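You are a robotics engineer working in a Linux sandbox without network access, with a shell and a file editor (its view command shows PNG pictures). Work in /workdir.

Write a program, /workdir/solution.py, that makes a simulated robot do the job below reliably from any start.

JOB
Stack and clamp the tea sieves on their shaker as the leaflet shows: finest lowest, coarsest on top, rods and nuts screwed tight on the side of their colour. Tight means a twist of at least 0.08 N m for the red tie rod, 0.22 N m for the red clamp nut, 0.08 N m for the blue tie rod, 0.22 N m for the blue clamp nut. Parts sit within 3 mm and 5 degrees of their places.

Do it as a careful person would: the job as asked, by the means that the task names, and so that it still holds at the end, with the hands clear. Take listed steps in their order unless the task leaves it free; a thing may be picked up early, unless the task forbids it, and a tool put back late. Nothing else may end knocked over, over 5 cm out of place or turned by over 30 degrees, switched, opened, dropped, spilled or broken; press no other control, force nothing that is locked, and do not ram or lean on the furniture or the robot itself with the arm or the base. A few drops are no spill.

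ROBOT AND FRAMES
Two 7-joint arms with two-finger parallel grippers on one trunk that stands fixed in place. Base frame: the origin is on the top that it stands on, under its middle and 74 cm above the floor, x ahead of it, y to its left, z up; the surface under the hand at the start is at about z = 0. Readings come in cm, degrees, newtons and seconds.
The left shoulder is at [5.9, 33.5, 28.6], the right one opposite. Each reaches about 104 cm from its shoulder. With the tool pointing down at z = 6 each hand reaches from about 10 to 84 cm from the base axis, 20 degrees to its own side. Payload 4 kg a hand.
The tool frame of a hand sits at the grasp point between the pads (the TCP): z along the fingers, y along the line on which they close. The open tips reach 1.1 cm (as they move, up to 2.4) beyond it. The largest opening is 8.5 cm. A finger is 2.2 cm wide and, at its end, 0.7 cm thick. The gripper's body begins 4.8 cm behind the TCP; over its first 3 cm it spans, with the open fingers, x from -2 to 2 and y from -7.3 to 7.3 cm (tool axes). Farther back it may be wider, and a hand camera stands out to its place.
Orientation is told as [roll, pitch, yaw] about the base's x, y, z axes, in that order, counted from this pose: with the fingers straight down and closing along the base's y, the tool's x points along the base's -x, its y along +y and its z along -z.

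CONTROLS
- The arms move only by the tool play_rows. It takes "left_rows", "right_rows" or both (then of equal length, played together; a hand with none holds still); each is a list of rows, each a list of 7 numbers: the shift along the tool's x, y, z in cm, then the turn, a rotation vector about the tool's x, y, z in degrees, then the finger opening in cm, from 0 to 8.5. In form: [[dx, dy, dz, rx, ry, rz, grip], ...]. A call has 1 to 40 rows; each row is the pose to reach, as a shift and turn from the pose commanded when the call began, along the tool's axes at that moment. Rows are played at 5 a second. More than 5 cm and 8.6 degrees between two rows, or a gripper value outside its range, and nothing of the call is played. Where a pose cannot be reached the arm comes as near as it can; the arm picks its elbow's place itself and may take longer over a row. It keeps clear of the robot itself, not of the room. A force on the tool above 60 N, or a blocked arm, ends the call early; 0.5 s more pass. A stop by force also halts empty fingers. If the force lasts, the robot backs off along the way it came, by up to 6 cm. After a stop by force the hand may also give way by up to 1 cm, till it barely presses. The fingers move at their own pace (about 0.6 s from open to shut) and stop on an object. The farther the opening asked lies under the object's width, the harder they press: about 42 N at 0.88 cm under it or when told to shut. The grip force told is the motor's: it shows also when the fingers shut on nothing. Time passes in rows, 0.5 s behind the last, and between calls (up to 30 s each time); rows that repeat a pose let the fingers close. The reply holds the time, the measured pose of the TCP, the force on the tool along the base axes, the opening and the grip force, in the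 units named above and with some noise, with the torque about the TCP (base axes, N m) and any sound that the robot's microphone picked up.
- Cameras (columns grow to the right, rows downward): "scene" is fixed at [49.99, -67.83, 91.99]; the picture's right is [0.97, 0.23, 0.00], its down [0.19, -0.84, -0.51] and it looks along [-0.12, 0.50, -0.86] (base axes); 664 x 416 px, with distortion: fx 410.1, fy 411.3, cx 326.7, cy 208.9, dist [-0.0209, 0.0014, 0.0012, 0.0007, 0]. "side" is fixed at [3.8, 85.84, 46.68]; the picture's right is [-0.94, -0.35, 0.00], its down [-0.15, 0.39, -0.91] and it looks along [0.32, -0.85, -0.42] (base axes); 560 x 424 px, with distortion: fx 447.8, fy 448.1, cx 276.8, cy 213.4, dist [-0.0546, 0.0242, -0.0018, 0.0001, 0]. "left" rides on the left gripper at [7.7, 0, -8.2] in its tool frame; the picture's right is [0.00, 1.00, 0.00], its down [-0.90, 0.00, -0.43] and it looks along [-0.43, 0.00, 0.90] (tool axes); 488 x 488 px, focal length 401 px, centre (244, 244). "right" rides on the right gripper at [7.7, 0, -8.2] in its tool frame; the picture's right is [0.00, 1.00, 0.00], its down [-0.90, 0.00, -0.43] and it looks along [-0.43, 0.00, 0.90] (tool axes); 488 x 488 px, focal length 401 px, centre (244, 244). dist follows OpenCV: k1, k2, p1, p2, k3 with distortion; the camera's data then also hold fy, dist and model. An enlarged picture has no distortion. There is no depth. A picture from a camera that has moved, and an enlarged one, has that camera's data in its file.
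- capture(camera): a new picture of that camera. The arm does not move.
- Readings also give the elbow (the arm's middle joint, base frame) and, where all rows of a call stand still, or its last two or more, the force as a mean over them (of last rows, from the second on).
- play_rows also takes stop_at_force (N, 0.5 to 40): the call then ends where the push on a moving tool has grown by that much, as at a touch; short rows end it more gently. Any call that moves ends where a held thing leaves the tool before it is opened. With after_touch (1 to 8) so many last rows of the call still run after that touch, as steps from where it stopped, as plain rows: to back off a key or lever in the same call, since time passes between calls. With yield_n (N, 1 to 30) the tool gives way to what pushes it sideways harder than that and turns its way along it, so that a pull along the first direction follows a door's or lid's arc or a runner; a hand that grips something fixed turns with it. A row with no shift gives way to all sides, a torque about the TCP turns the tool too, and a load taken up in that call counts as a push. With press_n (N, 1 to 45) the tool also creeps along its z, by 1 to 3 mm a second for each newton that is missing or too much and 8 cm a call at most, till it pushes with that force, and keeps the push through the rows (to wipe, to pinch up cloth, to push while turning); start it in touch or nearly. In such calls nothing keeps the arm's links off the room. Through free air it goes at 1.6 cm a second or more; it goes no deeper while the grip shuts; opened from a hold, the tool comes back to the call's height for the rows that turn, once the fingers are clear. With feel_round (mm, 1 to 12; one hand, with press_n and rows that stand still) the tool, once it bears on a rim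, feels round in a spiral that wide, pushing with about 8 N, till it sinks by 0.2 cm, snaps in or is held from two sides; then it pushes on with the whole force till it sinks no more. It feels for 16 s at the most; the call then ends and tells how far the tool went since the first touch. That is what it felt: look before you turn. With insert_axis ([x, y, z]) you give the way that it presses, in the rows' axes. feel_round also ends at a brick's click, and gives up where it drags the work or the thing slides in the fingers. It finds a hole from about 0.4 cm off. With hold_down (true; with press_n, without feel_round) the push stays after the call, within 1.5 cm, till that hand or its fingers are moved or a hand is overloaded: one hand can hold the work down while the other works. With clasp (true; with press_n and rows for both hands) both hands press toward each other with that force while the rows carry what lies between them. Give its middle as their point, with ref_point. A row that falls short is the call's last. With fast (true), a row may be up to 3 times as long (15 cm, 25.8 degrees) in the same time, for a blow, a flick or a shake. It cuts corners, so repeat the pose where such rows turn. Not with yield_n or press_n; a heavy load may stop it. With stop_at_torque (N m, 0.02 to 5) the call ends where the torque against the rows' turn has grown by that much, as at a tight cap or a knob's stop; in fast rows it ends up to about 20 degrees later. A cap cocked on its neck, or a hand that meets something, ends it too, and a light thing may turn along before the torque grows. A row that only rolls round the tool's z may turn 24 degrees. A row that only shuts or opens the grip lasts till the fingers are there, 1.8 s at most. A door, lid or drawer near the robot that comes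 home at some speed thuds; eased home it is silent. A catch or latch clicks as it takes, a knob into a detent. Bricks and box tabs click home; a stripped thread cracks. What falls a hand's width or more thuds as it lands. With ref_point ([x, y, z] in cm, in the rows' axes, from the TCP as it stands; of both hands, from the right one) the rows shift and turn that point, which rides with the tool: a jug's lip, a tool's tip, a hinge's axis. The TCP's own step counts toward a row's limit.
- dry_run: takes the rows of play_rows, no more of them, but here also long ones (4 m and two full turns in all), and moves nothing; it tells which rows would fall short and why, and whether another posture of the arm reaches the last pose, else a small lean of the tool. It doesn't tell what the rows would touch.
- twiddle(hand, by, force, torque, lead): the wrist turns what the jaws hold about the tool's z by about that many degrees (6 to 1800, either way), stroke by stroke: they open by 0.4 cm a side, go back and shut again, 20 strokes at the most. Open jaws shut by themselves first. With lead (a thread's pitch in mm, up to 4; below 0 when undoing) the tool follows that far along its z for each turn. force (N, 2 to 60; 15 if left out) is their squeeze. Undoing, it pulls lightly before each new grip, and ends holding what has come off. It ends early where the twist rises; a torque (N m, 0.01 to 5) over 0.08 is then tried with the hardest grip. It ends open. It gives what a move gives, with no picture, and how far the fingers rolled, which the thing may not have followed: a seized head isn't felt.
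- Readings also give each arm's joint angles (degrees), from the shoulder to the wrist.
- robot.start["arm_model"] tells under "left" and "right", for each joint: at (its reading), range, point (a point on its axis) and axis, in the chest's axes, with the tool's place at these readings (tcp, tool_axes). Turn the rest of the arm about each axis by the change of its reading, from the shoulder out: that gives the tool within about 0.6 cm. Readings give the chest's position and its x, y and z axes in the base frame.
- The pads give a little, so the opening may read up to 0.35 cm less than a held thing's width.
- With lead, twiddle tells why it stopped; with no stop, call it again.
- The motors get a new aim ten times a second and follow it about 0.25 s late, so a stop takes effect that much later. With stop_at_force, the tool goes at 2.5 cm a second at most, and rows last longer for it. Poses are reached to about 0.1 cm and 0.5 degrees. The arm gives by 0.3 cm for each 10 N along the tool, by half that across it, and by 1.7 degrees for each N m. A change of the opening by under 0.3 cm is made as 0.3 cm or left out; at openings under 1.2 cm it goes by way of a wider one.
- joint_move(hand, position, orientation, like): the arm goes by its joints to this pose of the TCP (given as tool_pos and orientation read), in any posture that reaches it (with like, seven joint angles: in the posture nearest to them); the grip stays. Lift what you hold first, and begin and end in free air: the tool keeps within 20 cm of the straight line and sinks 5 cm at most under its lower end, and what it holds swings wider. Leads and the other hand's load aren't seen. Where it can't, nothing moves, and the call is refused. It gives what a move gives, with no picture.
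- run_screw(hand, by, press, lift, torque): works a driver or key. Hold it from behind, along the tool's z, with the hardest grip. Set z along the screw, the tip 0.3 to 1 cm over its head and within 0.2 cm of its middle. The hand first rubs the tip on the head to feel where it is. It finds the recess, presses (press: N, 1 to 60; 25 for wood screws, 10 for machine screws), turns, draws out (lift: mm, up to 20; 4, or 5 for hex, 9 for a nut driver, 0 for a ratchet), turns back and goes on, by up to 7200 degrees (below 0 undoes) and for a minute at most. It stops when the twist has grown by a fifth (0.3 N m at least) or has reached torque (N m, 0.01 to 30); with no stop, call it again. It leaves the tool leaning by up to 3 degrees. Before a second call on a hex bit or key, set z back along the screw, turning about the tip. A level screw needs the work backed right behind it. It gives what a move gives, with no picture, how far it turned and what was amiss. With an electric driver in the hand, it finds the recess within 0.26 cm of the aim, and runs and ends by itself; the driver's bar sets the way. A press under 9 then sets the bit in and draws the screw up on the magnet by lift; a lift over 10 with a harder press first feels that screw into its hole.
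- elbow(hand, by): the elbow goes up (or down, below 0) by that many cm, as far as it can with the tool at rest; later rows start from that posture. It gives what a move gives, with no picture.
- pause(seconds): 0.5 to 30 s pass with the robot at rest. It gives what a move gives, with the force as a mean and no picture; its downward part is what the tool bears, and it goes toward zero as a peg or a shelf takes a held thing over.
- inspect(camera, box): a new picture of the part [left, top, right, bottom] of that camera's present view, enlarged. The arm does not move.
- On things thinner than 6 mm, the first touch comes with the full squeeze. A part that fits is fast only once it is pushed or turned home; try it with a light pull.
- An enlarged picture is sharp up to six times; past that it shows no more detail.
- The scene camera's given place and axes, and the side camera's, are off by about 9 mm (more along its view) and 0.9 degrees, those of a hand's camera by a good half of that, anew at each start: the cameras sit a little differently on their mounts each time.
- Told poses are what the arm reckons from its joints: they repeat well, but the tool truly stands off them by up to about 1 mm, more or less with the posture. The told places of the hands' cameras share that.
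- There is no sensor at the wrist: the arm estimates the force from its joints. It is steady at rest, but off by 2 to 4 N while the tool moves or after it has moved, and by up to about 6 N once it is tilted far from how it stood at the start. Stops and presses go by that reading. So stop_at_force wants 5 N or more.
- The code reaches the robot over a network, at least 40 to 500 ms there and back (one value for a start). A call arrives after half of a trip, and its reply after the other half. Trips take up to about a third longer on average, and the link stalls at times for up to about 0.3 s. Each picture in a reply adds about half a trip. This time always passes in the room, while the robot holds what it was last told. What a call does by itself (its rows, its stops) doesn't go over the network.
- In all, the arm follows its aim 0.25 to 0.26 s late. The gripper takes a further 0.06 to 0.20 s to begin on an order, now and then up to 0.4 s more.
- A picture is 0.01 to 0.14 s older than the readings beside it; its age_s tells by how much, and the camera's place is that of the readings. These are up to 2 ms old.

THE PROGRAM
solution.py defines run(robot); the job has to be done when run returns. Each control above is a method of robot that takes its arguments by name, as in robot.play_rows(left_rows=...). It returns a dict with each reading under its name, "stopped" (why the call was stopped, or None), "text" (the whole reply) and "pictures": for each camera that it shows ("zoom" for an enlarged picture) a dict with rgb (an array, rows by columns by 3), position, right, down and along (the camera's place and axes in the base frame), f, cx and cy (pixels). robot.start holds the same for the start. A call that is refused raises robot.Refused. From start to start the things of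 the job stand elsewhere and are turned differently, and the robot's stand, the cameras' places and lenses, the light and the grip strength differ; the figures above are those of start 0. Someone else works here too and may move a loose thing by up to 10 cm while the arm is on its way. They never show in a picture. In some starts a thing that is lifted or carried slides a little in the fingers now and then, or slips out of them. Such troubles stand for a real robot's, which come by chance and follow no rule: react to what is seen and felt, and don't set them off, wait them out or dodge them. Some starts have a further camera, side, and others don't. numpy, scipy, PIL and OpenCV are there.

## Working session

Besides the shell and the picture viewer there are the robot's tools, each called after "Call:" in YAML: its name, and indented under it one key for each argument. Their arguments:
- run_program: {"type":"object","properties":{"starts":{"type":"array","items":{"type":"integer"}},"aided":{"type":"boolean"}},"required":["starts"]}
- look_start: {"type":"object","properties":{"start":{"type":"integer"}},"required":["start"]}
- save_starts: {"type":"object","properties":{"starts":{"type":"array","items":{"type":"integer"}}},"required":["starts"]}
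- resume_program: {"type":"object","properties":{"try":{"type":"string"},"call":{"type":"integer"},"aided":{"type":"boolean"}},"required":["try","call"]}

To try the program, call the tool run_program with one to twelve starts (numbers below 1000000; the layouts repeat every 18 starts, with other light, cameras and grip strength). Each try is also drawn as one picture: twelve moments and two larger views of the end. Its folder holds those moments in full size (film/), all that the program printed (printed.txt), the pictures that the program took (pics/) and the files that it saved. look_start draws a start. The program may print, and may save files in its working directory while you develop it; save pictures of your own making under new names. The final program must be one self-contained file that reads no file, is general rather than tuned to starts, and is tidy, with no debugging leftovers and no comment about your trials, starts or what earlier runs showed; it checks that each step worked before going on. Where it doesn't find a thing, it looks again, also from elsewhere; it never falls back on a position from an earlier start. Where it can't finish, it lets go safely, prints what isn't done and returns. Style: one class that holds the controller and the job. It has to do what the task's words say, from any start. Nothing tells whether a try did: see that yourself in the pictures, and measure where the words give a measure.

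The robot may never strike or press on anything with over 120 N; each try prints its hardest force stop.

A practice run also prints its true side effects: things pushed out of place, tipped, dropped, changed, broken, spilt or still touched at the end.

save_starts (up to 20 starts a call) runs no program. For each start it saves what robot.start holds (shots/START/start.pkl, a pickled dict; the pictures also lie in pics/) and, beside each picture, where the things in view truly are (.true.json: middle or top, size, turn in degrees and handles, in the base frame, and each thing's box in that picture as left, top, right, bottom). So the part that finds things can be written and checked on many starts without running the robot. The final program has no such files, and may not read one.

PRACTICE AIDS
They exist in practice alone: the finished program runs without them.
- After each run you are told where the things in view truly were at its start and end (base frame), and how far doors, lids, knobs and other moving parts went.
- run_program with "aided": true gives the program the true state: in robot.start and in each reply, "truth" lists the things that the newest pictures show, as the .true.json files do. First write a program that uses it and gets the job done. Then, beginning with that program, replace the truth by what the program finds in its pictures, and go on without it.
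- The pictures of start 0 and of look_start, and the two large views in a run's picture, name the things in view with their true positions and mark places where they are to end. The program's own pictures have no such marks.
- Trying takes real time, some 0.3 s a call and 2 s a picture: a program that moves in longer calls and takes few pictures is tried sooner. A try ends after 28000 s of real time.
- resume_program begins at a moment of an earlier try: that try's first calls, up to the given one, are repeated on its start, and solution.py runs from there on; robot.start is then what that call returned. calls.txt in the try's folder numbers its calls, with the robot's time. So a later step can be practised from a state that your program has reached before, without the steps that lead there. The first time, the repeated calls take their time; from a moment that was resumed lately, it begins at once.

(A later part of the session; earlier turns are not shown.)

```bash
cd /workdir; ls; ls runs | tail -20; wc -l src/*; cat src/00_head.py src/10_init.py src/20_geom.py
```

```text
dev
pics
runs
shots
solution.py
src
src_v1
src_v2
src_v3
start0
020_start15
020_start16
020_start17
020_start2
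020_start7
020_start8
021_start16
021_start3
021_start7
022_start0
022_start13
022_start17
022_start5
022_start9
023_start13
024_start0
024_start13
024_start17
024_start5
024_start9
  130 src/00_head.py
   26 src/10_init.py
   71 src/20_geom.py
  147 src/30_move.py
  195 src/40_plan.py
  260 src/50_fit.py
  369 src/60_find.py
  128 src/70_look.py
  141 src/75_search.py
  322 src/80_job.py
 1789 total
"""Stack the tea sieves on their shaker and clamp them, in the order of the leaflet.

Lengths are in cm and angles in degrees. A part's pose is the middle of its underside (pos)
and its axes (rot). The heading of a hand is the direction in which its camera stands out.
"""
from collections import namedtuple
from contextlib import suppress
from types import SimpleNamespace as Bag

import cv2
import numpy as np
from scipy import ndimage
from scipy.optimize import least_squares, linear_sum_assignment
from scipy.spatial.transform import Rotation

UP = np.array([0.0, 0.0, 1.0])
LEVEL = np.eye(3)
HANDS = ("left", "right")
OUTWARD = {"left": 1, "right": -1}

# An upright obstacle: a rectangle of these half sides, widened by a radius, up to a height.
Block = namedtuple("Block", "x y angle long wide radius top")
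TABLE = Block(30, 0, 0, 150, 150, 0, 0)
TRUNK = [Block(-3, 0, 0, 3, 0, 3.5, 99), Block(0, 0, 0, 0, 0, 5.3, 11), Block(2, 0, 0, 5, 2, 1, 14)]

# The arm: upper arm, forearm, and wrist to TCP.
UPPER_ARM, FOREARM, HAND_LENGTH = 42.1, 31.4, 30.9
WIDE_OPEN = 8.5
# Where an idle hand waits (radius, outward azimuth, height), and its joints there.
PARKING, PARKED_JOINTS = (31.4, 25, 40), [-25, 0, 0, 90, 0, 90, 0]
# The vantage points of a survey: radius, outward azimuth, outward roll and lean. Like the parking
# place they keep close beside the arms' bases, since a wall may stand next to the table.
LOOKOUTS = ((24, -65, 0, -20), (34, -22, 0, -20), (34, 25, 0, -20), (33, 25, -62, 0))
# How far a grasp may be pitched about the line on which the fingers close.
PITCHES = (0, -4, -8, -13, -19, -26, -34, 10, 20, 30)
# The hand without its fingers as balls (x, y, z, radius) in the tool frame.
HAND_BALLS = np.array(
    [(0, 0, z, 4.6) for z in (-12, -15, -18, -22, -27)] + [(0, 0, -8.3, 3.5), (-4.2, 0, -10, 2.0)]
    + [(8.2, 0, z, 1.7) for z in (-8.8, -10.5)]
    + [(x, y, -14.3, 1.3) for x in (5.2, 6.6) for y in (-3.6, -1.2, 1.2, 3.6)])
# The hand camera's nominal place and its right, down and viewing directions, in the tool frame.
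EYE = np.array([7.7, 0.0, -8.17])
EYE_AXES = np.array([[0.0, 1.0, 0.0], [-0.9024, 0.0, -0.4309], [-0.4309, 0.0, 0.9024]]).T

# The shaker: its plate, a stud's distance from the middle, a colour mark, a fitted rod's tip.
PLATE_Z, STUD_REACH, MARK_RADIUS, TIP_Z = 5.0, 7.0, 1.68, 23.3
# The half sides of the shaker and of its plate, and the height of the ledge round the plate.
SHAKER_SIZE, PLATE_SIZE, LEDGE_Z = (10.2, 7.4), (9.05, 4.9), 4.4
# The headings, counted from the line of the rods, at which a hand passes between them.
BETWEEN_RODS = (57, 123, 237, 303)
# Whatever else stands on the table is taken to be this tall.
CLUTTER_HEIGHT = 30.0
# The peg board: its pegs, and the height of the collars on which the washers wait.
PEGS = np.array([(along, across, 0) for along in (-9, -3, 3, 9) for across in (-3.5, 3.5)])
COLLAR = 0.8

# Half sections (radius, height) of round things.
SECTIONS = {
    "sieve": [(0, .72), (3.48, .72), (3.48, 2.38), (3.59, 2.5), (3.79, 2.5), (3.79, .6), (3.4, .6),
              (3.4, 0), (0, 0)],
    "lid": [(0, 2.7), (.7, 2.7), (.89, 2.45), (.89, 1.0), (3.69, 1.0), (3.79, .85), (3.79, .6),
            (3.4, .6), (3.4, 0), (0, 0)],
    "buffer": [(.46, .1), (.46, 1.1), (.56, 1.2), (1.09, 1.2), (1.09, 0), (.56, 0)],
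    "washer": [(.45, .06), (.45, .34), (.5, .4), (1.3, .4), (1.3, 0), (.5, 0)],
    "nut": [(.49, 0), (.43, .1), (.43, 1.6), (.72, 1.6), (1.57, 1.6), (1.67, 1.47), (1.67, .54),
            (1.56, .42), (.9, .42), (.9, 0)],
    "rod": [(0, 18.3), (.31, 18.3), (.39, 18.15), (.39, 14), (.79, 14), (.79, 10), (.6, 10),
            (.6, 3.4), (1.18, 3), (1.18, 0), (0, 0)],
    "tip": [(0, 0), (.31, 0), (.39, -.15), (0, -.4)],
    "mark": [(0, 0), (MARK_RADIUS, 0), (0, -.1)],
}
# Flat things: half length, half width, thickness, and holes (place, radius).
SLABS = {
    "bar": (8.7, 1.8, 1.2, ((-STUD_REACH, .5), (0.0, 1.06), (STUD_REACH, .5))),
    "board": (12.0, 6.5, 1.0, ()),
}

# Each kind of part: its size, the ring (radius, height) that gives it away, its width between the
# fingers, the openings to take and to hold it, and the heights of the grip and the TCP on it.
Kind = namedtuple("Kind", "radius height ring width opening squeeze waist tcp")
KINDS = {
    "rod": Kind(1.2, 18.3, (1.18, 2.0), 1.6, 4.0, 0.6, 13.0, 14.3),
    "sieve": Kind(3.8, 2.5, (3.72, 2.5), 7.55, 8.5, 6.8, 1.7, 2.35),
    "lid": Kind(3.8, 2.7, (3.72, 1.0), 1.8, 4.0, 1.0, 2.0, 3.7),
    "bar": Kind(1.8, 1.2, (1.06, 1.2), 3.6, 5.4, 2.7, 0.7, 2.5),
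    "buffer": Kind(1.1, 1.2, (1.09, 1.0), 2.15, 3.6, 1.6, 0.75, 2.68),
    "washer": Kind(1.3, 0.4, (1.29, 0.4), 2.55, 4.0, 2.0, 0.2, 2.1),
    "nut": Kind(1.7, 1.6, (1.62, 1.5), 3.35, 4.8, 2.7, 1.0, 2.58),
}
LONG = ("rod", "bar")
# These are the same either way up.
TWO_FACED = ("bar", "buffer", "washer")
# A lid that has tipped over is taken by its rim.
RIM_GRIP = KINDS["lid"]._replace(width=7.55, opening=8.5, squeeze=6.8, waist=0.75, tcp=1.4)
# The shares of a part's outline and of its area that usually show as edges and in its colour.
LOOKS = {"rod": (.75, .35), "sieve": (.8, .08), "lid": (.75, .9), "bar": (.85, .9), "buffer": (.92, .85),
         "washer": (.7, .85), "nut": (.65, .7)}
# Beyond this tilt a part counts as tipped over.
TIPPED = 40
# The stepped parts as cylinders (radius, height).
TIERS = {"rod": ((1.2, 3.3), (0.8, 14.0), (0.4, 18.3)), "lid": ((3.8, 1.0), (0.9, 2.7))}
# Hue of each colour, and how far it may stray.
HUES = {"red": (5, 9), "orange": (25, 10), "yellow": (54, 13), "green": (118, 28),
        "blue": (230, 16), "purple": (295, 22), "brass": (45, 25)}

# The leaflet's steps: name, kind, colour, side (1 red, -1 blue), the height of the underside where
# the part meets its guide, and where it comes to rest before any screwing.
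LEAFLET = (
    [("red tie rod", "rod", "red", 1, 6.7, 5.8), ("blue tie rod", "rod", "blue", -1, 6.7, 5.8),
     ("receiver pan", "sieve", "steel", 0, 5.6, 5.0)]
    + [(f"{colour} sieve", "sieve", colour, 0, 7.5 + 1.9 * tier, 6.9 + 1.9 * tier)
       for tier, colour in enumerate(("purple", "blue", "green", "yellow", "orange", "red"))]
    + [("lid", "lid", "steel", 0, 18.9, 18.3), ("clamp bar", "bar", "steel", 0, TIP_Z, 19.3)]
    + [(f"{kind} of the {rod} rod", kind, colour or rod, side, TIP_Z, rest)
       for kind, colour, rest in (("buffer", "black", 20.5), ("washer", "brass", 21.7),
                                  ("nut", None, 22.8))
       for rod, side in (("red", 1), ("blue", -1))])
# The threads: pitch in mm; for each kind the twist needed and the twist applied, in N m, and the
# turn until it bears.
PITCH = 1.25
THREADS = {"rod": Bag(needed=0.08, twist=0.15, turn=2100), "nut": Bag(needed=0.22, twist=0.33, turn=2000)}

# Pictures redrawn on a level plane have this many pixels to a cm.
PLAN_SCALE = 8
# The map of the table: its first corner, its size in cells, and a cell's side.
MAP_CORNER, MAP_SHAPE, CELL = np.array([-20.0, -105.0]), (220, 420), 0.5


class SieveStacker:
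    """The controller of both arms, their sight and the job."""

    def __init__(self, robot):
        self.robot = robot
        self.state = robot.start
        chest = np.array(robot.start["chest position"], float)
        self.shoulder = {hand: chest + np.r_[robot.start["arm_model"][hand]["point"][0][:2], 0]
                         for hand in HANDS}
        self.grip = {hand: WIDE_OPEN for hand in HANDS}
        self.parked = {hand: False for hand in HANDS}
        self.bias = {hand: np.zeros(3) for hand in HANDS}
        self.mount = {hand: np.zeros(6) for hand in HANDS}
        self.sections = {}
        self.plate = {}
        self.shaker = self.board = None
        self.pegs = []
        self.bare = np.zeros(MAP_SHAPE, bool)
        self.rooms = np.full(MAP_SHAPE, 99.0)
        self.things = []
        self.surveys = 0
        self.parts = [Bag(name=name, kind=kind, colour=colour, side=side, entry=entry, rest=rest,
                          seen=None, placed=False, turned=0.0, tight=kind not in THREADS,
                          twist=THREADS[kind].twist if kind in THREADS else None,
                          size=KINDS[kind], plan=None, hand=None, held=None, failed_grasps=[],
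                          astray=False, last_place=None, searches=0, decoys=[])
                      for name, kind, colour, side, entry, rest in LEAFLET]
        self.load = None
    # ------------------------------------------------------------------ geometry

    @staticmethod
    def wrap(angle):
        return (angle + 180.0) % 360.0 - 180.0

    @staticmethod
    def toward(angle):
        """The level unit vector (or vectors) of a direction."""
        angle = np.radians(angle)
        return np.stack([np.cos(angle), np.sin(angle), np.zeros_like(angle)], axis=-1)

    @staticmethod
    def bearing(vector):
        return np.degrees(np.arctan2(vector[1], vector[0]))

    @staticmethod
    def turn(rotation_vector):
        return Rotation.from_rotvec(rotation_vector, degrees=True).as_matrix()

    @staticmethod
    def turn_vector(rot):
        return Rotation.from_matrix(rot).as_rotvec(degrees=True)

    @staticmethod
    def lean_of(axis):
        """The rotation vector that takes the vertical onto this axis."""
        normal = np.array([-axis[1], axis[0], 0.0])
        sine = np.linalg.norm(normal)
        if sine < 1e-9:
            return np.array([0.0 if axis[2] > 0 else 180.0, 0.0, 0.0])
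        return normal / sine * np.degrees(np.arctan2(sine, axis[2]))

    @staticmethod
    def tilt(rot):
        return np.degrees(np.arccos(np.clip(rot[2, 2], -1, 1)))

    def frame(self, heading, lean=(0.0, 0.0, 0.0)):
        """The tool's axes with the fingers down, at a heading, leaned by a rotation vector."""
        upright = np.array([self.toward(heading), self.toward(heading - 90.0), -UP]).T
        return self.turn(lean) @ upright

    def heading_and_lean(self, rot):
        lean = self.lean_of(-rot[:, 2])
        return self.bearing(self.turn(-lean) @ rot[:, 0]), lean


    @staticmethod
    def apart(a, b):
        """The level distance between places."""
        return np.linalg.norm(np.asarray(a)[..., :2] - np.asarray(b)[..., :2], axis=-1)

    @staticmethod
    def ramp(value, zero, one):
        return np.clip((value - zero) / (one - zero), 0.0, 1.0)

    @staticmethod
    def beside(points, blocks):
        """The level distance of each point from each block, below zero inside it."""
        x, y, angle, long, wide, radius, _ = np.array(blocks, float).T
        dx, dy = points[..., :1] - x, points[..., 1:2] - y
        cos, sin = np.cos(np.radians(angle)), np.sin(np.radians(angle))
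        along, across = abs(dx * cos + dy * sin) - long, abs(dy * cos - dx * sin) - wide
        return (np.hypot(np.maximum(along, 0), np.maximum(across, 0))
                + np.minimum(np.maximum(along, across), 0) - radius)

    def clearance(self, points, blocks):
        """The distance of each point from each block, below zero inside it."""
        side, above = self.beside(points, blocks), points[..., 2:] - [block.top for block in blocks]
        return (np.hypot(np.maximum(side, 0), np.maximum(above, 0))
                + np.minimum(np.maximum(side, above), 0))
```

```bash
cd /workdir; cat src/30_move.py src/40_plan.py
```

```text
    # ------------------------------------------------------------------ moving

    def call(self, control, **arguments):
        """Runs a control, keeps its readings and checks that the load is still held."""
        reply = getattr(self.robot, control)(**arguments)
        if "left_tool_pos" in reply:
            self.state = reply
            if self.load and not self.holds(self.load.hand, self.load.size):
                part, self.load = self.load, None
                part.astray, part.last_place = True, self.pose(part.hand)[0]
                raise RuntimeError(f"the {part.name} has left the fingers")
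        return reply

    def pose(self, hand):
        rot = Rotation.from_euler("xyz", self.state[hand + "_orientation"], degrees=True).as_matrix()
        return self.state[hand + "_tool_pos"] + self.bias[hand], rot @ self.frame(180.0)

    def gap(self, hand):
        return self.state[hand + "_finger_gap"]

    def roll(self, hand):
        return -OUTWARD[hand] * self.state[hand + "_joint angles"][6]

    def winding(self, hand):
        """How far the arm is wound up; that happens whenever it swings with a joint stretched."""
        joints = self.state[hand + "_joint angles"]
        return max(abs(joints[2]), abs(joints[4]) - abs(self.wrist_angles(hand, *self.pose(hand))[0]))

    def holds(self, hand, size):
        return (size.squeeze + 0.15 < self.gap(hand) < size.width + 0.45
                and self.state[hand + "_grip_force"] > 4)

    def play(self, hand, poses, **options):
        """Plays a list of poses as rows; tells why it was stopped, if it was."""
        self.parked[hand] = False
        for first in range(0, len(poses), 40):
            here, axes = self.pose(hand)
            rows = [np.r_[(pos - here) @ axes, self.turn_vector(axes.T @ rot), self.grip[hand]].tolist()
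                    for pos, rot in poses[first:first + 40]]
            stopped = self.call("play_rows", **{hand + "_rows": rows}, **options)["stopped"]
            if stopped or not self.is_at(hand, *poses[first + len(rows) - 1]):
                return stopped
        return None

    def follow(self, hand, corners, step=3.0, **options):
        """Moves a hand in straight lines through these poses, by so many cm a row."""
        poses = [self.pose(hand)]
        for pos, rot in corners:
            here, axes = poses[-1]
            swing = self.turn_vector(rot @ axes.T)
            count = 1 + int(max(np.linalg.norm(pos - here) / step, np.linalg.norm(swing) / 8))
            poses += [(here + share * (pos - here), self.turn(share * swing) @ axes)
                      for share in np.arange(1, count + 1) / count]
        return self.play(hand, poses[1:], **options)

    def is_at(self, hand, pos, rot):
        here, axes = self.pose(hand)
        return np.linalg.norm(pos - here) < 1.0 and np.linalg.norm(self.turn_vector(rot @ axes.T)) < 3

    def go(self, hand, corners, step=3.0, **options):
        """Follows poses through free air and checks that the hand got to the last."""
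        stopped = self.follow(hand, corners, step, **options)
        if not self.is_at(hand, *corners[-1]):
            raise RuntimeError(f"the {hand} hand did not get to its place ({stopped or 'out of reach'})")

    def shift(self, hand, offset, step=3.0, **options):
        here, axes = self.pose(hand)
        return self.follow(hand, [(here + offset, axes)], step, **options)

    def set_grip(self, hand, opening):
        self.grip[hand] = opening
        self.play(hand, [self.pose(hand)] * 2)

    def azimuth(self, hand, pos):
        return self.bearing(pos - self.shoulder[hand])

    def polar(self, hand, pos, rot):
        """A pose as radius, azimuth, height, wrist roll and lean, seen from the arm's base."""
        azimuth = self.azimuth(hand, pos)
        heading, lean = self.heading_and_lean(rot)
        return np.r_[self.apart(pos, self.shoulder[hand]), azimuth, pos[2],
                     self.wrap(heading - azimuth), lean @ self.turn(azimuth * UP)]

    def from_polar(self, hand, radius, azimuth, height, roll, *lean):
        pos = np.r_[self.shoulder[hand][:2], height] + radius * self.toward(azimuth)
        return pos, self.frame(azimuth + roll, self.turn(azimuth * UP) @ lean)

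    def route(self, hand, pos, rot):
        """The poses that take a hand round its base to a place, over whatever is in the way."""
        start, end = self.polar(hand, *self.pose(hand)), self.polar(hand, pos, rot)
        for values, roll in ((start, self.roll(hand)), (end, self.wrist_angles(hand, pos, rot)[2])):
            values[3] = roll + self.wrap(values[3] - roll)
        change = end - start
        count = 2 + int(max(np.hypot(change[0], np.radians(change[1]) * max(start[0], end[0])) / 2.4,
                            (abs(change[1] + change[3]) + np.linalg.norm(change[4:])) / 7))
        shares = np.linspace(0, 1, count)
        path = start + shares[:, None] * change
        chord = 1 - 4 * shares * (1 - shares) * (1 - np.cos(np.radians(change[1] / 2)))
        path[:, 0] = np.maximum(path[:, 0] * chord, np.minimum(path[:, 0], 30))
        balls = self.hand_balls(self.grip[hand])
        if self.load:
            balls = np.r_[balls, self.load_balls()]
        points = np.array([place + balls[:, :3] @ axes.T
                           for place, axes in (self.from_polar(hand, *values) for values in path)])
        blocks = [block for block in self.obstacles() if block.top < 50]
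        near = self.beside(points, blocks) < balls[:, 3:] + 2.0
        tops = np.maximum((near * [block.top for block in blocks]).max(-1),
                          np.where(self.room(points) < balls[:, 3] - 1, CLUTTER_HEIGHT, 3.0))
        needed = path[:, 2] + (tops + 1.7 + balls[:, 3] - points[..., 2]).max(1)
        heights = np.maximum(ndimage.maximum_filter1d(needed, 3),
                             min(start[2], end[2]) if self.load else path[:, 2])
        path[:, 2] = np.minimum(np.maximum.accumulate(heights),
                                np.maximum.accumulate(heights[::-1])[::-1])
        for values in path:
            while values[2] > max(start[2], end[2]) and self.stretch(hand, *self.from_polar(hand, *values)) > 72:
                values[2] -= 0.5
        return [self.from_polar(hand, *values) for values in path] + [(pos, rot)]

    def travel(self, hand, pos, rot):
        """Takes a hand to a pose, once the other arm is out of the way and this one is not wound up."""
        self.park(HANDS[hand == HANDS[0]])
        limit = 100 if self.load else 80
        if self.winding(hand) < limit:
            stopped = self.follow(hand, self.route(hand, pos, rot))
            if stopped:
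                raise RuntimeError(f"the {hand} hand met something ({stopped})")
            if self.is_at(hand, pos, rot) and self.winding(hand) < limit:
                return
        self.park(hand)
        self.go(hand, self.route(hand, pos, rot))

    def park(self, hand):
        """Takes a hand to its parking place, where the upper arm stands upright, and unwinds the arm."""
        if self.parked[hand]:
            return
        radius, azimuth, height = PARKING
        pos, rot = self.from_polar(hand, radius, azimuth * OUTWARD[hand], height, 0, 0, 0, 0)
        self.follow(hand, self.route(hand, pos, rot))
        if not self.is_at(hand, pos, rot):
            self.shift(hand, (height - self.pose(hand)[0][2]) * UP)
        if self.winding(hand) > 42 or not self.is_at(hand, pos, rot):
            yaw = self.wrap(azimuth * OUTWARD[hand] + 180)
            with suppress(self.robot.Refused):
                self.call("joint_move", hand=hand, position=pos.tolist(), orientation=[0, 0, yaw],
                          like=PARKED_JOINTS)
        self.parked[hand] = self.is_at(hand, pos, rot)

    # ------------------------------------------------------------------ choosing poses

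    def hand_balls(self, gap):
        """The hand with its fingers at an opening, as balls in the tool frame."""
        half, tip = gap / 2, self.finger_reach(gap)
        finger = ([(x, half + 0.37, tip - 0.37, 0.4) for x in (-0.75, 0, 0.75)]
                  + [(x, half + out, tip - back, out) for x in (-0.45, 0.45)
                     for out, back in ((0.6, 1.3), (0.75, 2.4), (0.8, 3.5))]
                  + [(0, half + 1.2, tip - 5.6, 2.0), (0, max(half + 1.1, 4.4), tip - 7.4, 2.0),
                     (0, 5.2, -8.2, 2.0)])
        return np.r_[HAND_BALLS, finger, np.multiply(finger, (1, -1, 1, 1))]

    def load_balls(self):
        """The part in the hand as balls in the tool frame."""
        part, size = self.load, self.load.size
        if part.kind == "rod":
            spine = np.outer(np.arange(1.0, 12.0, 2.0), UP)
        elif part.kind == "bar":
            spine = np.array([(x, y, 1) for x in range(-8, 9, 2) for y in (-0.8, 0.8)])
        else:
            spine = (size.radius - 1) * self.toward(np.arange(0.0, 360.0, 45.0)) + UP
        return np.c_[part.held.pos + spine @ part.held.rot.T, np.full(len(spine), 1.1)]

    def stretch(self, hand, pos, rot):
        """The distance from the shoulder to the wrist."""
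        return np.linalg.norm(pos - HAND_LENGTH * rot[..., 2] - self.shoulder[hand], axis=-1)

    def wrist_angles(self, hand, pos, rot):
        """The swivel, bend and roll of the wrist at these poses, with the elbow straight up."""
        wrist = pos - HAND_LENGTH * rot[..., 2] - self.shoulder[hand]
        span, out = (np.linalg.norm(wrist[..., :n], axis=-1, keepdims=True) for n in (3, 2))
        fold = (FOREARM ** 2 + span ** 2 - UPPER_ARM ** 2) / (2 * FOREARM * span)
        slope = np.arctan2(wrist[..., 2:], out) - np.arccos(np.clip(fold, -1, 1))
        forearm = np.cos(slope) * wrist * (1, 1, 0) / out + np.sin(slope) * UP
        side = np.cross(wrist / out, UP)
        along, across, under = (np.einsum("...i,...ij->j...", vector, rot)
                                for vector in (forearm, side, np.cross(forearm, side)))
        return np.degrees([np.arctan2(across[2], under[2]), np.arccos(np.clip(along[2], -1, 1)),
                           np.arctan2(along[1], along[0])])

    def reaches(self, hand, pos, rot):
        """Which poses the arm takes up without nearing the end of a joint's range, the last apart."""
        span = self.stretch(hand, pos, rot)
        out = self.apart(pos - HAND_LENGTH * rot[..., 2], self.shoulder[hand])
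        swivel, bend, _ = self.wrist_angles(hand, pos, rot)
        return (span > 25.6) & (span < 70.5) & (out > 14) & (bend < 110) & (abs(swivel) < 115)

    def judge(self, hand, stations, rots, gap, blocks):
        """The cost of each way along which a hand may come down, and its least clearance.

        stations holds the places along each way; a way that is out of reach costs infinity.
        """
        balls = self.hand_balls(gap)
        points = stations[:, :, None] + (balls[:, :3] @ rots.transpose(0, 2, 1))[:, None]
        blocks = [block for block, far in zip(blocks, self.beside(stations[0, 0], blocks)) if far < 40]
        gaps = (self.clearance(points, blocks + [TABLE]) - balls[:, 3:]).min((1, 2))
        cost = (10 * np.maximum(0.3 - gaps, 0) + 0.5 * np.maximum(2 - gaps, 0)).sum(1)
        cost += 0.5 * np.maximum(4 - (self.room(points) - balls[:, 3]).min((1, 2)), 0)
        out = stations[:, 0] - HAND_LENGTH * rots[:, :, 2] - self.shoulder[hand]
        roll = abs(self.wrist_angles(hand, stations[:, 0], rots)[2])
        sideways = abs((rots[:, :, 2] * self.toward(self.bearing(out.T) + 90)).sum(1))
        radius = np.linalg.norm(out[:, :2], axis=1)
        cost += 0.003 * roll + 0.02 * abs(radius - 40) + 0.12 * np.maximum(radius - 55, 0) + 100 * sideways / radius
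        possible = self.reaches(hand, stations, rots[:, None]).all(1) & (roll < 140)
        return np.where(possible, cost, np.inf), gaps.min(1)

    def clear_above(self, pos, rot):
        """The lowest place, from this one up, at which an open hand is clear of the things on the table."""
        balls, blocks = self.hand_balls(WIDE_OPEN), [block for block in self.obstacles() if block.top < 50]
        while (self.clearance(pos + balls[:, :3] @ rot.T, blocks) < balls[:, 3:] + 0.5).any():
            pos = pos + UP
        return pos

    def lies_flat(self, part):
        """Whether a part is so thin on its ground that the finger tips have to feel for that ground."""
        return part.kind == "washer" and part.seen.pos[2] < self.ground_under(part, part.seen) + COLLAR / 2

    def grasp_pose(self, part, heading, pitch):
        """The tool's pose on a part, pitched about the closing line, with the tips off the ground."""
        size, seen = part.size, part.seen
        rot = self.frame(heading, self.lean_of(seen.rot[:, 2])) @ self.turn((0, pitch, 0))
        pos = seen.pos + size.waist * seen.rot[:, 2] - (size.tcp - size.waist) * rot[:, 2]
        if self.lies_flat(part):
            pos += np.clip(5 * rot[2, 0], -0.7, 0.7) * rot[:, 0]
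        lowest = (pos[2] + self.finger_reach(size.width) * rot[2, 2] - 1.1 * abs(rot[2, 0])
                  - (size.opening / 2 + 0.7) * abs(rot[2, 1]))
        ground = seen.pos[2] + size.ring[1] if size is KINDS["lid"] else self.ground_under(part, seen)
        return pos + max(0.0, ground + 0.18 - lowest) * UP, rot

    @staticmethod
    def stations(part, pos, rot):
        """The places on the way up from a grasp: on the part, just off it, clear of it, far off."""
        clear = 8.5 if part.kind == "rod" else 4.5
        return np.array([pos + min(rise, 1.5) * UP - max(rise - 1.5, 0) * rot[:, 2]
                         for rise in (0, 1.5, clear, 13)])

    def grasp_headings(self, part):
        """The headings worth trying; round a part on its side the fingers close on the level."""
        if part.kind == "bar" or TIPPED < self.tilt(part.seen.rot) < 170:
            return self.bearing(part.seen.rot[:, 0 if part.kind == "bar" else 2]) + np.r_[0.0, 180.0]
        return np.arange(0.0, 360.0, 9.0)

    def plan_grasp(self, part):
        """The best hand, heading and pitch with which to take a part."""
        tilt = self.tilt(part.seen.rot)
        tipped = tilt > TIPPED
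        part.size = RIM_GRIP if part.kind == "lid" and tipped else KINDS[part.kind]
        ways = [(heading, pitch) for heading in self.grasp_headings(part)
                for pitch in (range(-180, 180, 5) if tipped else PITCHES) if abs(abs(pitch) - tilt) < 75]
        poses = [self.grasp_pose(part, *way) for way in ways]
        stations = np.array([self.stations(part, *pose) for pose in poses])
        rots = np.array([rot for _, rot in poses])
        plans = []
        for hand in HANDS:
            costs, gaps = self.judge(hand, stations, rots, part.size.opening, self.obstacles(part))
            detour = 0 if tipped or self.serves(hand, part) else 4
            for (heading, pitch), cost, gap, rot in zip(ways, costs, gaps, rots):
                cost += max(detour, min(abs(pitch) * (0.25 if part.kind == "sieve" else 0.04), 1.2))
                cost += 0.04 * abs(pitch) + 0.15 * max(abs(pitch - 10) - 45, 0) + 0.02 * self.tilt(-rot)
                cost += sum(3 if np.trace(tried.rot.T @ rot) > 2.7 else 0.5
                            for tried in part.failed_grasps if tried.hand == hand)
                plans.append(Bag(hand=hand, heading=heading, pitch=pitch, rot=rot, cost=cost, gap=gap))
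        best = min(plans, key=lambda plan: plan.cost)
        if best.cost == np.inf:
            raise RuntimeError(f"the {part.name} is out of reach")
        return best

    def serves(self, hand, part):
        """Whether a hand that holds a part upright can bring it over its seat."""
        over = np.r_[self.axis(hand, part.side)[:2], KINDS[part.kind].tcp + 2.5]
        return self.reaches(hand, over + (part.entry if part.kind == "rod" else TIP_Z) * UP, self.frame(0.0))

    def carrying_pose(self, target, heading, tilt=0.0):
        """The tool's pose that holds the load at a target's place: upright, or short of that by a tilt."""
        held, rot = self.load.held, self.frame(heading)
        lean = self.lean_of(rot @ held.rot[:, 2])
        rot = self.turn(lean * (tilt / (np.linalg.norm(lean) + 1e-9) - 1)) @ rot
        if self.load.kind == "bar":
            askew = self.bearing(target.rot[:, 0]) - self.bearing(rot @ held.rot[:, 0])
            rot = self.turn(self.wrap(2 * askew) / 2 * UP) @ rot
        return target.pos - rot @ held.pos, rot

    def resting_pose(self, target, heading, tilt):
        """The carrying pose at which the load, or else the fingers, are just about on the table."""
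        part = self.load
        pos, rot = self.carrying_pose(target, heading, tilt)
        balls = self.hand_balls(part.size.width)[len(HAND_BALLS):]
        lowest = min(self.underside(part.kind, Bag(pos=target.pos, rot=rot @ part.held.rot)),
                     (pos[2] + balls[:, :3] @ rot[2] - balls[:, 3]).min())
        return pos - lowest * UP, rot

    def plan_release(self, headings, poses, rise):
        """The best of these headings for bringing the load down from a height to its pose, or None."""
        stations = np.array([pos + np.outer(np.linspace(0, rise, 2 + int(rise)), UP) for pos, _ in poses])
        costs, gaps = self.judge(self.load.hand, stations, np.array([rot for _, rot in poses]),
                                 self.load.size.opening, self.obstacles())
        costs[gaps < 0.15] = np.inf
        return (headings[costs.argmin()] if costs.min() < np.inf else None), costs.min()

    def plan_set_down(self):
        """The target, heading and tilt for putting the load on the table, as upright as can be.

        A disc let go at up to 65 degrees settles upright. If even that is out of reach, the part
        is laid down as it lay, with room round it for a better grasp.
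        """
        part = self.load
        places = self.free_places(part)[:600:4]
        for tilt in (0, 90) if part.kind == "rod" else (0, 20, 35, 45, 55, 60, 65, 180):
            plans = []
            for place in places:
                azimuth = self.azimuth(part.hand, place)
                target = Bag(pos=place, rot=self.turn(azimuth * UP))
                headings = azimuth + np.arange(0.0, 360.0, 180.0 if part.kind == "bar" else 20.0)
                poses = [self.resting_pose(target, heading, tilt) for heading in headings]
                heading, cost = self.plan_release(headings, [(pos + 0.3 * UP, rot) for pos, rot in poses], 6)
                if heading is not None:
                    plans.append((cost + 0.05 * len(plans), target, heading, tilt))
                if len(plans) > 20:
                    break
            if plans:
                return min(plans, key=lambda plan: plan[0])[1:]
        raise LookupError(f"there is no room to put the {part.name} down")

    def free_places(self, part):
        """Clear places on the table from which a part can go to its seat, the handiest first."""
        places = self.map_cells(0.0)[::4, ::4].reshape(-1, 3)
        extent = {"bar": SLABS["bar"][0], "rod": 5}.get(part.kind, part.size.radius)
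        space = np.minimum(self.beside(places, self.obstacles()).min(-1), self.room(places) - 6) - extent
        handy = np.zeros(len(places), bool)
        for hand in HANDS:
            handy |= self.serves(hand, part) & (abs(self.apart(places, self.shoulder[hand]) - 44) < 16)
        costs = (self.apart(places, self.pose(part.hand)[0]) + 0.5 * self.apart(places, self.shaker)
                 + 8 * np.maximum(7 - space, 0))
        return [places[i] for i in np.argsort(costs) if handy[i] and space[i] > 2]
```

```bash
cd /workdir; cat src/80_job.py
```

```text
    # ------------------------------------------------------------------ handling parts

    def approach(self, part):
        """Brings a hand near a part, wherever that lies by now, and plans how to take it.

        A plan that is left over has come to nothing, so the next one is to differ from it.
        """
        for attempt in range(10):
            if part.plan:
                part.failed_grasps.append(part.plan)
            if not part.seen:
                self.search(part)
            seen, part.last_place = part.seen, self.middle(part.kind, part.seen)
            plan = part.plan = self.plan_grasp(part)
            hand, (pos, rot) = plan.hand, self.grasp_pose(part, plan.heading, plan.pitch)
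            self.grip[hand] = WIDE_OPEN
            self.travel(hand, self.clear_above(self.stations(part, pos, rot)[3], rot), rot)
            if not part.astray and attempt < 5:
                self.take_stock([self.look(hand)])
            if part.seen and self.apart(part.seen.pos, seen.pos) > 3:
                continue
            if part.seen and self.locate(hand, part, 0.8):
                part.plan = self.plan_grasp(part)
                return
            part.decoys.append(seen.pos)
            self.forget((part.seen or seen).pos)
            part.seen = None
        raise LookupError(f"the {part.name} cannot be made out")

    def neighbour_in_the_way(self, part):
        """The loose part, if any, that leans on this one or leaves the fingers no room."""
        bulk = self.bulk(part.kind, part.seen)
        others = [(self.beside(other.seen.pos, bulk).min() - KINDS[other.kind].radius, other)
                  for other in self.loose() if other.seen and other is not part]
        for distance, other in sorted(others, key=lambda pair: pair[0]):
            on_top = distance < -0.15 and other.size.radius < part.size.radius and not part.astray
            if on_top or (part.plan.gap < -0.15 and -0.15 < distance < 2.5):
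                return other
        return None

    def pick_up(self, part, make_room=True):
        """Takes a part and lifts it clear; first moves aside what would be in the way."""
        for _ in range(6):
            self.approach(part)
            neighbour = self.neighbour_in_the_way(part) if make_room else None
            if neighbour:
                part.plan = None
                self.pick_up(neighbour, make_room=False)
                self.set_aside()
                continue
            plan = part.plan
            if plan.gap < -1:
                raise RuntimeError(f"there is no room for the fingers round the {part.name}")
            pos, rot = self.grasp_pose(part, plan.heading, plan.pitch)
            stations = self.stations(part, pos, rot)
            self.grip[plan.hand] = part.size.opening
            self.travel(plan.hand, stations[3], rot)
            self.go(plan.hand, [(stations[2], rot)], 2.0, stop_at_force=12)
            if self.locate(plan.hand, part, 0.5) and self.grasp(part, plan):
                return
        raise RuntimeError(f"the fingers find no hold on the {part.name}")

    def grasp(self, part, plan):
        """Comes down round a part that has just been measured, grips and lifts; tells if it holds."""
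        hand, size, seen = plan.hand, part.size, part.seen
        pos, rot = max((self.grasp_pose(part, heading, plan.pitch) for heading in self.grasp_headings(part)),
                       key=lambda pose: np.trace(pose[1].T @ plan.rot))
        if np.trace(rot.T @ plan.rot) < 2.9:
            return False
        _, off, clear, far = self.stations(part, pos, rot)
        self.go(hand, [(clear, rot)])
        stopped = self.follow(hand, [(off, rot), (pos, rot)], 0.4, stop_at_force=8)
        if stopped and self.pose(hand)[0][2] > pos[2] + 0.25:
            self.follow(hand, [(pos, rot)], 0.2, stop_at_force=8)
        if np.linalg.norm(self.pose(hand)[0] - pos) < 0.35:
            if self.lies_flat(part):
                self.shift(hand, -0.8 * UP, 0.1, stop_at_force=6)
                self.shift(hand, 0.1 * UP)
            self.set_grip(hand, size.squeeze)
            if self.holds(hand, size):
                here, axes = self.pose(hand)
                part.held = Bag(pos=(seen.pos - here) @ axes * (1, 0, 1), rot=axes.T @ seen.rot, share=0.0)
                part.seen, part.plan, part.failed_grasps, part.searches = None, None, [], 0
                part.hand, self.load = hand, part
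                self.forget(seen.pos)
                self.shift(hand, off - pos, 0.4)
                self.shift(hand, 3 * UP, 1.5)
                return True
            self.set_grip(hand, size.opening)
        self.go(hand, [(clear, rot), (far, rot)], 1.5)
        return False

    def release(self):
        """Lets go of the load and draws the hand back until it is clear of it."""
        part, pose = self.load, self.load_pose()
        self.load = None
        self.set_grip(part.hand, part.size.opening)
        self.withdraw(part.hand, part)
        return pose

    def withdraw(self, hand, part):
        pos, rot = self.pose(hand)
        self.go(hand, [(place, rot) for place in self.stations(part, pos, rot)[1:3]], 1.5)

    def lower(self, height, force):
        """Lowers the load until it bears or is a little under a height; gives how far over that it is."""
        self.shift(self.load.hand, (height - 0.45 - self.load_pose().pos[2]) * UP, 0.2, stop_at_force=force)
        return self.load_pose().pos[2] - height

    def set_aside(self):
        """Puts the load on a free place of the table, from where it can be taken more squarely."""
        part = self.load
        self.measure_load()
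        target, heading, tilt = self.plan_set_down()
        pos, rot = self.resting_pose(target, heading, tilt)
        self.travel(part.hand, pos + 4 * UP, rot)
        self.measure_load()
        pos, rot = self.resting_pose(target, heading, tilt)
        self.go(part.hand, [(pos + 1.2 * UP, rot)], 1.0)
        self.shift(part.hand, -1.8 * UP, 0.2, stop_at_force=6)
        pose = self.release()
        part.astray, part.last_place = tilt > 0, target.pos
        if not part.astray:
            self.note(part, Bag(pos=pose.pos * (1, 1, 0), rot=target.rot))

    def line_up(self, target, heading, within):
        """Corrects the hand until the load, as it really sits in the fingers, is at a target pose."""
        hand = self.load.hand
        for _ in range(4):
            pose, (pos, rot) = self.load_pose(), self.carrying_pose(target, heading)
            here, axes = self.pose(hand)
            askew = self.turn_vector(rot @ axes.T) * (1, 1, 3 if self.load.kind == "bar" else 0.5)
            if np.linalg.norm(askew) > 1.0:
                self.go(hand, [(pos, rot)], 1.5)
            elif self.apart(pose.pos, target.pos) > within or abs(pos[2] - here[2]) > 0.3:
                self.go(hand, [(here + target.pos - pose.pos, axes)], 1.5)
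            else:
                return
            self.call("pause", seconds=0.5)

    def seat_heading(self, seat):
        """The heading at which the load can go down on its seat as it is held now, or None."""
        part = self.load
        if part.size is RIM_GRIP or (part.kind != "rod" and self.tilt(-part.held.rot) > 28):
            return None
        turns = {"sieve": BETWEEN_RODS, "lid": BETWEEN_RODS, "bar": (0, 180)}.get(part.kind, range(0, 360, 15))
        headings = self.plate[part.hand][1] + np.array(turns)
        rise = (part.entry if part.kind == "rod" else TIP_Z) + 2.5 - part.rest
        return self.plan_release(headings, [self.carrying_pose(seat, heading) for heading in headings], rise)[0]

    def put_on(self):
        """Brings the load onto its seat and lets go; tells False if it has to be taken anew first."""
        part, hand = self.load, self.load.hand
        seat = self.seat(hand, part)
        heading = self.seat_heading(seat)
        if heading is None:
            return False

        def over(height):
            return Bag(pos=np.r_[seat.pos[:2], height], rot=seat.rot)

        high = over((part.entry if part.kind == "rod" else TIP_Z) + 2.0)
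        if part.entry == TIP_Z and part.side:
            seat.pos[:2] = high.pos[:2] = self.measure_tip(hand, part.side, *self.carrying_pose(high, heading))[:2]
        self.travel(hand, *self.carrying_pose(high, heading))
        for attempt in range(4):
            for height, within in ((part.entry + 1.5, 0.2), (part.entry + 0.6, 0.05)):
                if not self.measure_load() or self.seat_heading(seat) is None:
                    return False
                self.line_up(over(self.load_pose().pos[2]), heading, 0.2)
                self.line_up(over(height), heading, within)
            left = self.lower(part.rest, 6)
            if left > 0.2:
                left = self.lower(part.rest, 8)
            if left > 0.2 and attempt:
                axis = (-UP @ self.pose(hand)[1]).tolist()
                self.play(hand, [self.pose(hand)] * 10, press_n=10, feel_round=3, insert_axis=axis)
                left = self.lower(part.rest, 6)
            if abs(left) > 0.2 and self.measure_load():
                left = self.load_pose().pos[2] - part.rest
            if -0.38 < left < 0.25 or (left < 0 and attempt > 1):
                self.release()
                return True
            self.shift(hand, (part.entry + 1.5 - self.load_pose().pos[2]) * UP, 0.5)
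        return False

    def seated(self, hand, part):
        """Whether a picture, from where the hand is or from higher up, shows a part on its seat."""
        seat = self.seat(hand, part)
        for rise in (0, 4, 4):
            if rise:
                self.shift(hand, rise * UP)
            found = self.measure(self.look_at(hand, part.kind, seat, 1.2), part.kind, seat, seat.pos[2], 0.6)
            if (found.share > 0.4 and self.apart(found.pos, seat.pos) < 0.3
                    and abs(found.pos[2] - seat.pos[2]) < 0.35 and self.tilt(found.rot) < 5):
                return True
        return False

    def screw(self, part, turn):
        """Turns a rod or nut on by up to so many degrees; it is tight once it bears the twist twice.

        Where the fingers slip on it, less twist is asked, but always well over what is needed.
        """
        hand = min(HANDS, key=lambda hand: abs(self.apart(part.seen.pos, self.shoulder[hand]) - 36))
        size, thread = part.size, THREADS[part.kind]
        pos, rot = self.seat(hand, part).pos + size.tcp * UP, self.frame(self.azimuth(hand, part.seen.pos))
        self.grip[hand] = size.opening
        self.travel(hand, self.stations(part, pos, rot)[2], rot)
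        self.go(hand, [(pos, rot)], 0.5, stop_at_force=12)
        end, part.tight, bore = part.turned + turn, False, False
        for _ in range(10):
            reply = self.call("twiddle", hand=hand, by=float(np.clip(end - part.turned, 90, 1800)),
                              force=15, torque=part.twist, lead=PITCH)
            part.turned += reply["fingers rolled"]
            self.go(hand, self.unwinding(hand, self.seat(hand, part).pos + size.tcp * UP))
            bears = "torque asked" in (reply["stopped"] or "")
            part.tight, bore = bears and bore and reply["fingers rolled"] < 30, bears
            if part.tight:
                break
            if (reply["stopped"] and not bears) or part.turned > thread.turn + 600:
                part.twist = max(0.88 * part.twist, 1.25 * thread.needed)
            elif not bears and part.turned > end - 10:
                break
        self.withdraw(hand, part)
        part.tight = part.tight and self.seated(hand, part)

    def unwinding(self, hand, pos):
        """Poses that set a hand upright at a place and roll its wrist back to the middle."""
        heading, _ = self.heading_and_lean(self.pose(hand)[1])
        return [(pos, self.frame(heading - share * self.roll(hand))) for share in (0, 0.5, 1)]

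    # ------------------------------------------------------------------ the job

    def prepare(self):
        """Looks the table over and calibrates both hand cameras on the shaker, if that is found."""
        for hand in HANDS:
            radius, azimuth, _, *rest = self.polar(hand, *self.pose(hand))
            self.go(hand, [self.from_polar(hand, min(radius, 38), azimuth, 40, *rest)])
        views = [self.look(hand) for hand in self.lookouts()]
        middle, angle = self.find_shaker(views)
        if middle is None:
            return False
        for hand in sorted(HANDS, key=self.parked.get):
            self.calibrate(hand, middle, angle)
            middle, angle = self.plate[hand]
        self.shaker = Block(*middle[:2], angle, *SHAKER_SIZE, 0, PLATE_Z)
        self.learn_table([self.mounted(view, self.mount[view.hand]) for view in views])
        return True

    def install(self, part):
        """One go at fetching a part and putting it on its seat; tells whether it sits there."""
        if self.load:
            self.set_aside()
        self.pick_up(part)
        if not self.put_on():
            return False
        part.astray, part.last_place = True, self.seat(part.hand, part).pos
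        if self.seated(part.hand, part):
            part.placed, part.seen = True, self.seat(part.hand, part)
            self.forget(part.seen.pos, part.size.radius + 1.5)
        return part.placed

    def run_down(self, part):
        """Screws a rod in tight, or a nut down until it nearly bears; tells whether that is done."""
        thread = THREADS[part.kind]
        if part.kind == "rod":
            self.screw(part, max(thread.turn - part.turned, 0) + 600)
            return part.tight
        self.screw(part, thread.turn - 100 - part.turned)
        return part.tight or part.turned > thread.turn - 200

    def clamp(self):
        """Tightens the nuts by turns, a little at a time, until neither gives any more."""
        nuts = [part for part in self.parts if part.kind == "nut"]
        for _ in range(6):
            before = [nut.turned for nut in nuts]
            for nut in nuts:
                self.screw(nut, 140)
            if all(nut.tight and nut.turned < turned + 40 for nut, turned in zip(nuts, before)):
                break
        return all(nut.tight for nut in nuts)

    def persist(self, aim, tries, step, *arguments):
        """Repeats a step until it has worked, starting it over after any setback."""
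        for _ in range(tries):
            try:
                if step(*arguments):
                    return
            except (RuntimeError, self.robot.Refused) as setback:
                print("Setback:", setback)
        raise LookupError(f"could not {aim}")

    def assemble(self):
        self.persist("find the shaker", 4, self.prepare)
        for part in self.parts:
            self.persist(f"put on the {part.name}", 12, self.install, part)
            if part.kind in THREADS:
                self.persist(f"screw down the {part.name}", 4, self.run_down, part)
        self.persist("tighten the nuts", 3, self.clamp)

    def finish(self):
        """Puts down whatever is still held and takes both hands clear of the work."""
        if self.load:
            self.set_aside()
        for hand in sorted(HANDS, key=self.parked.get):
            self.park(hand)
        return True

    def run(self):
        for stage in (self.assemble, lambda: self.persist("clear the hands", 3, self.finish)):
            try:
                stage()
            except LookupError as trouble:
                print("Stopped:", trouble)
        undone = [part.name + (" (not tight)" if part.placed else "")
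                  for part in self.parts if not (part.placed and part.tight)]
        print("Not done: " + ", ".join(undone) if undone else "The sieves are stacked and clamped.")


def run(robot):
    SieveStacker(robot).run()
```

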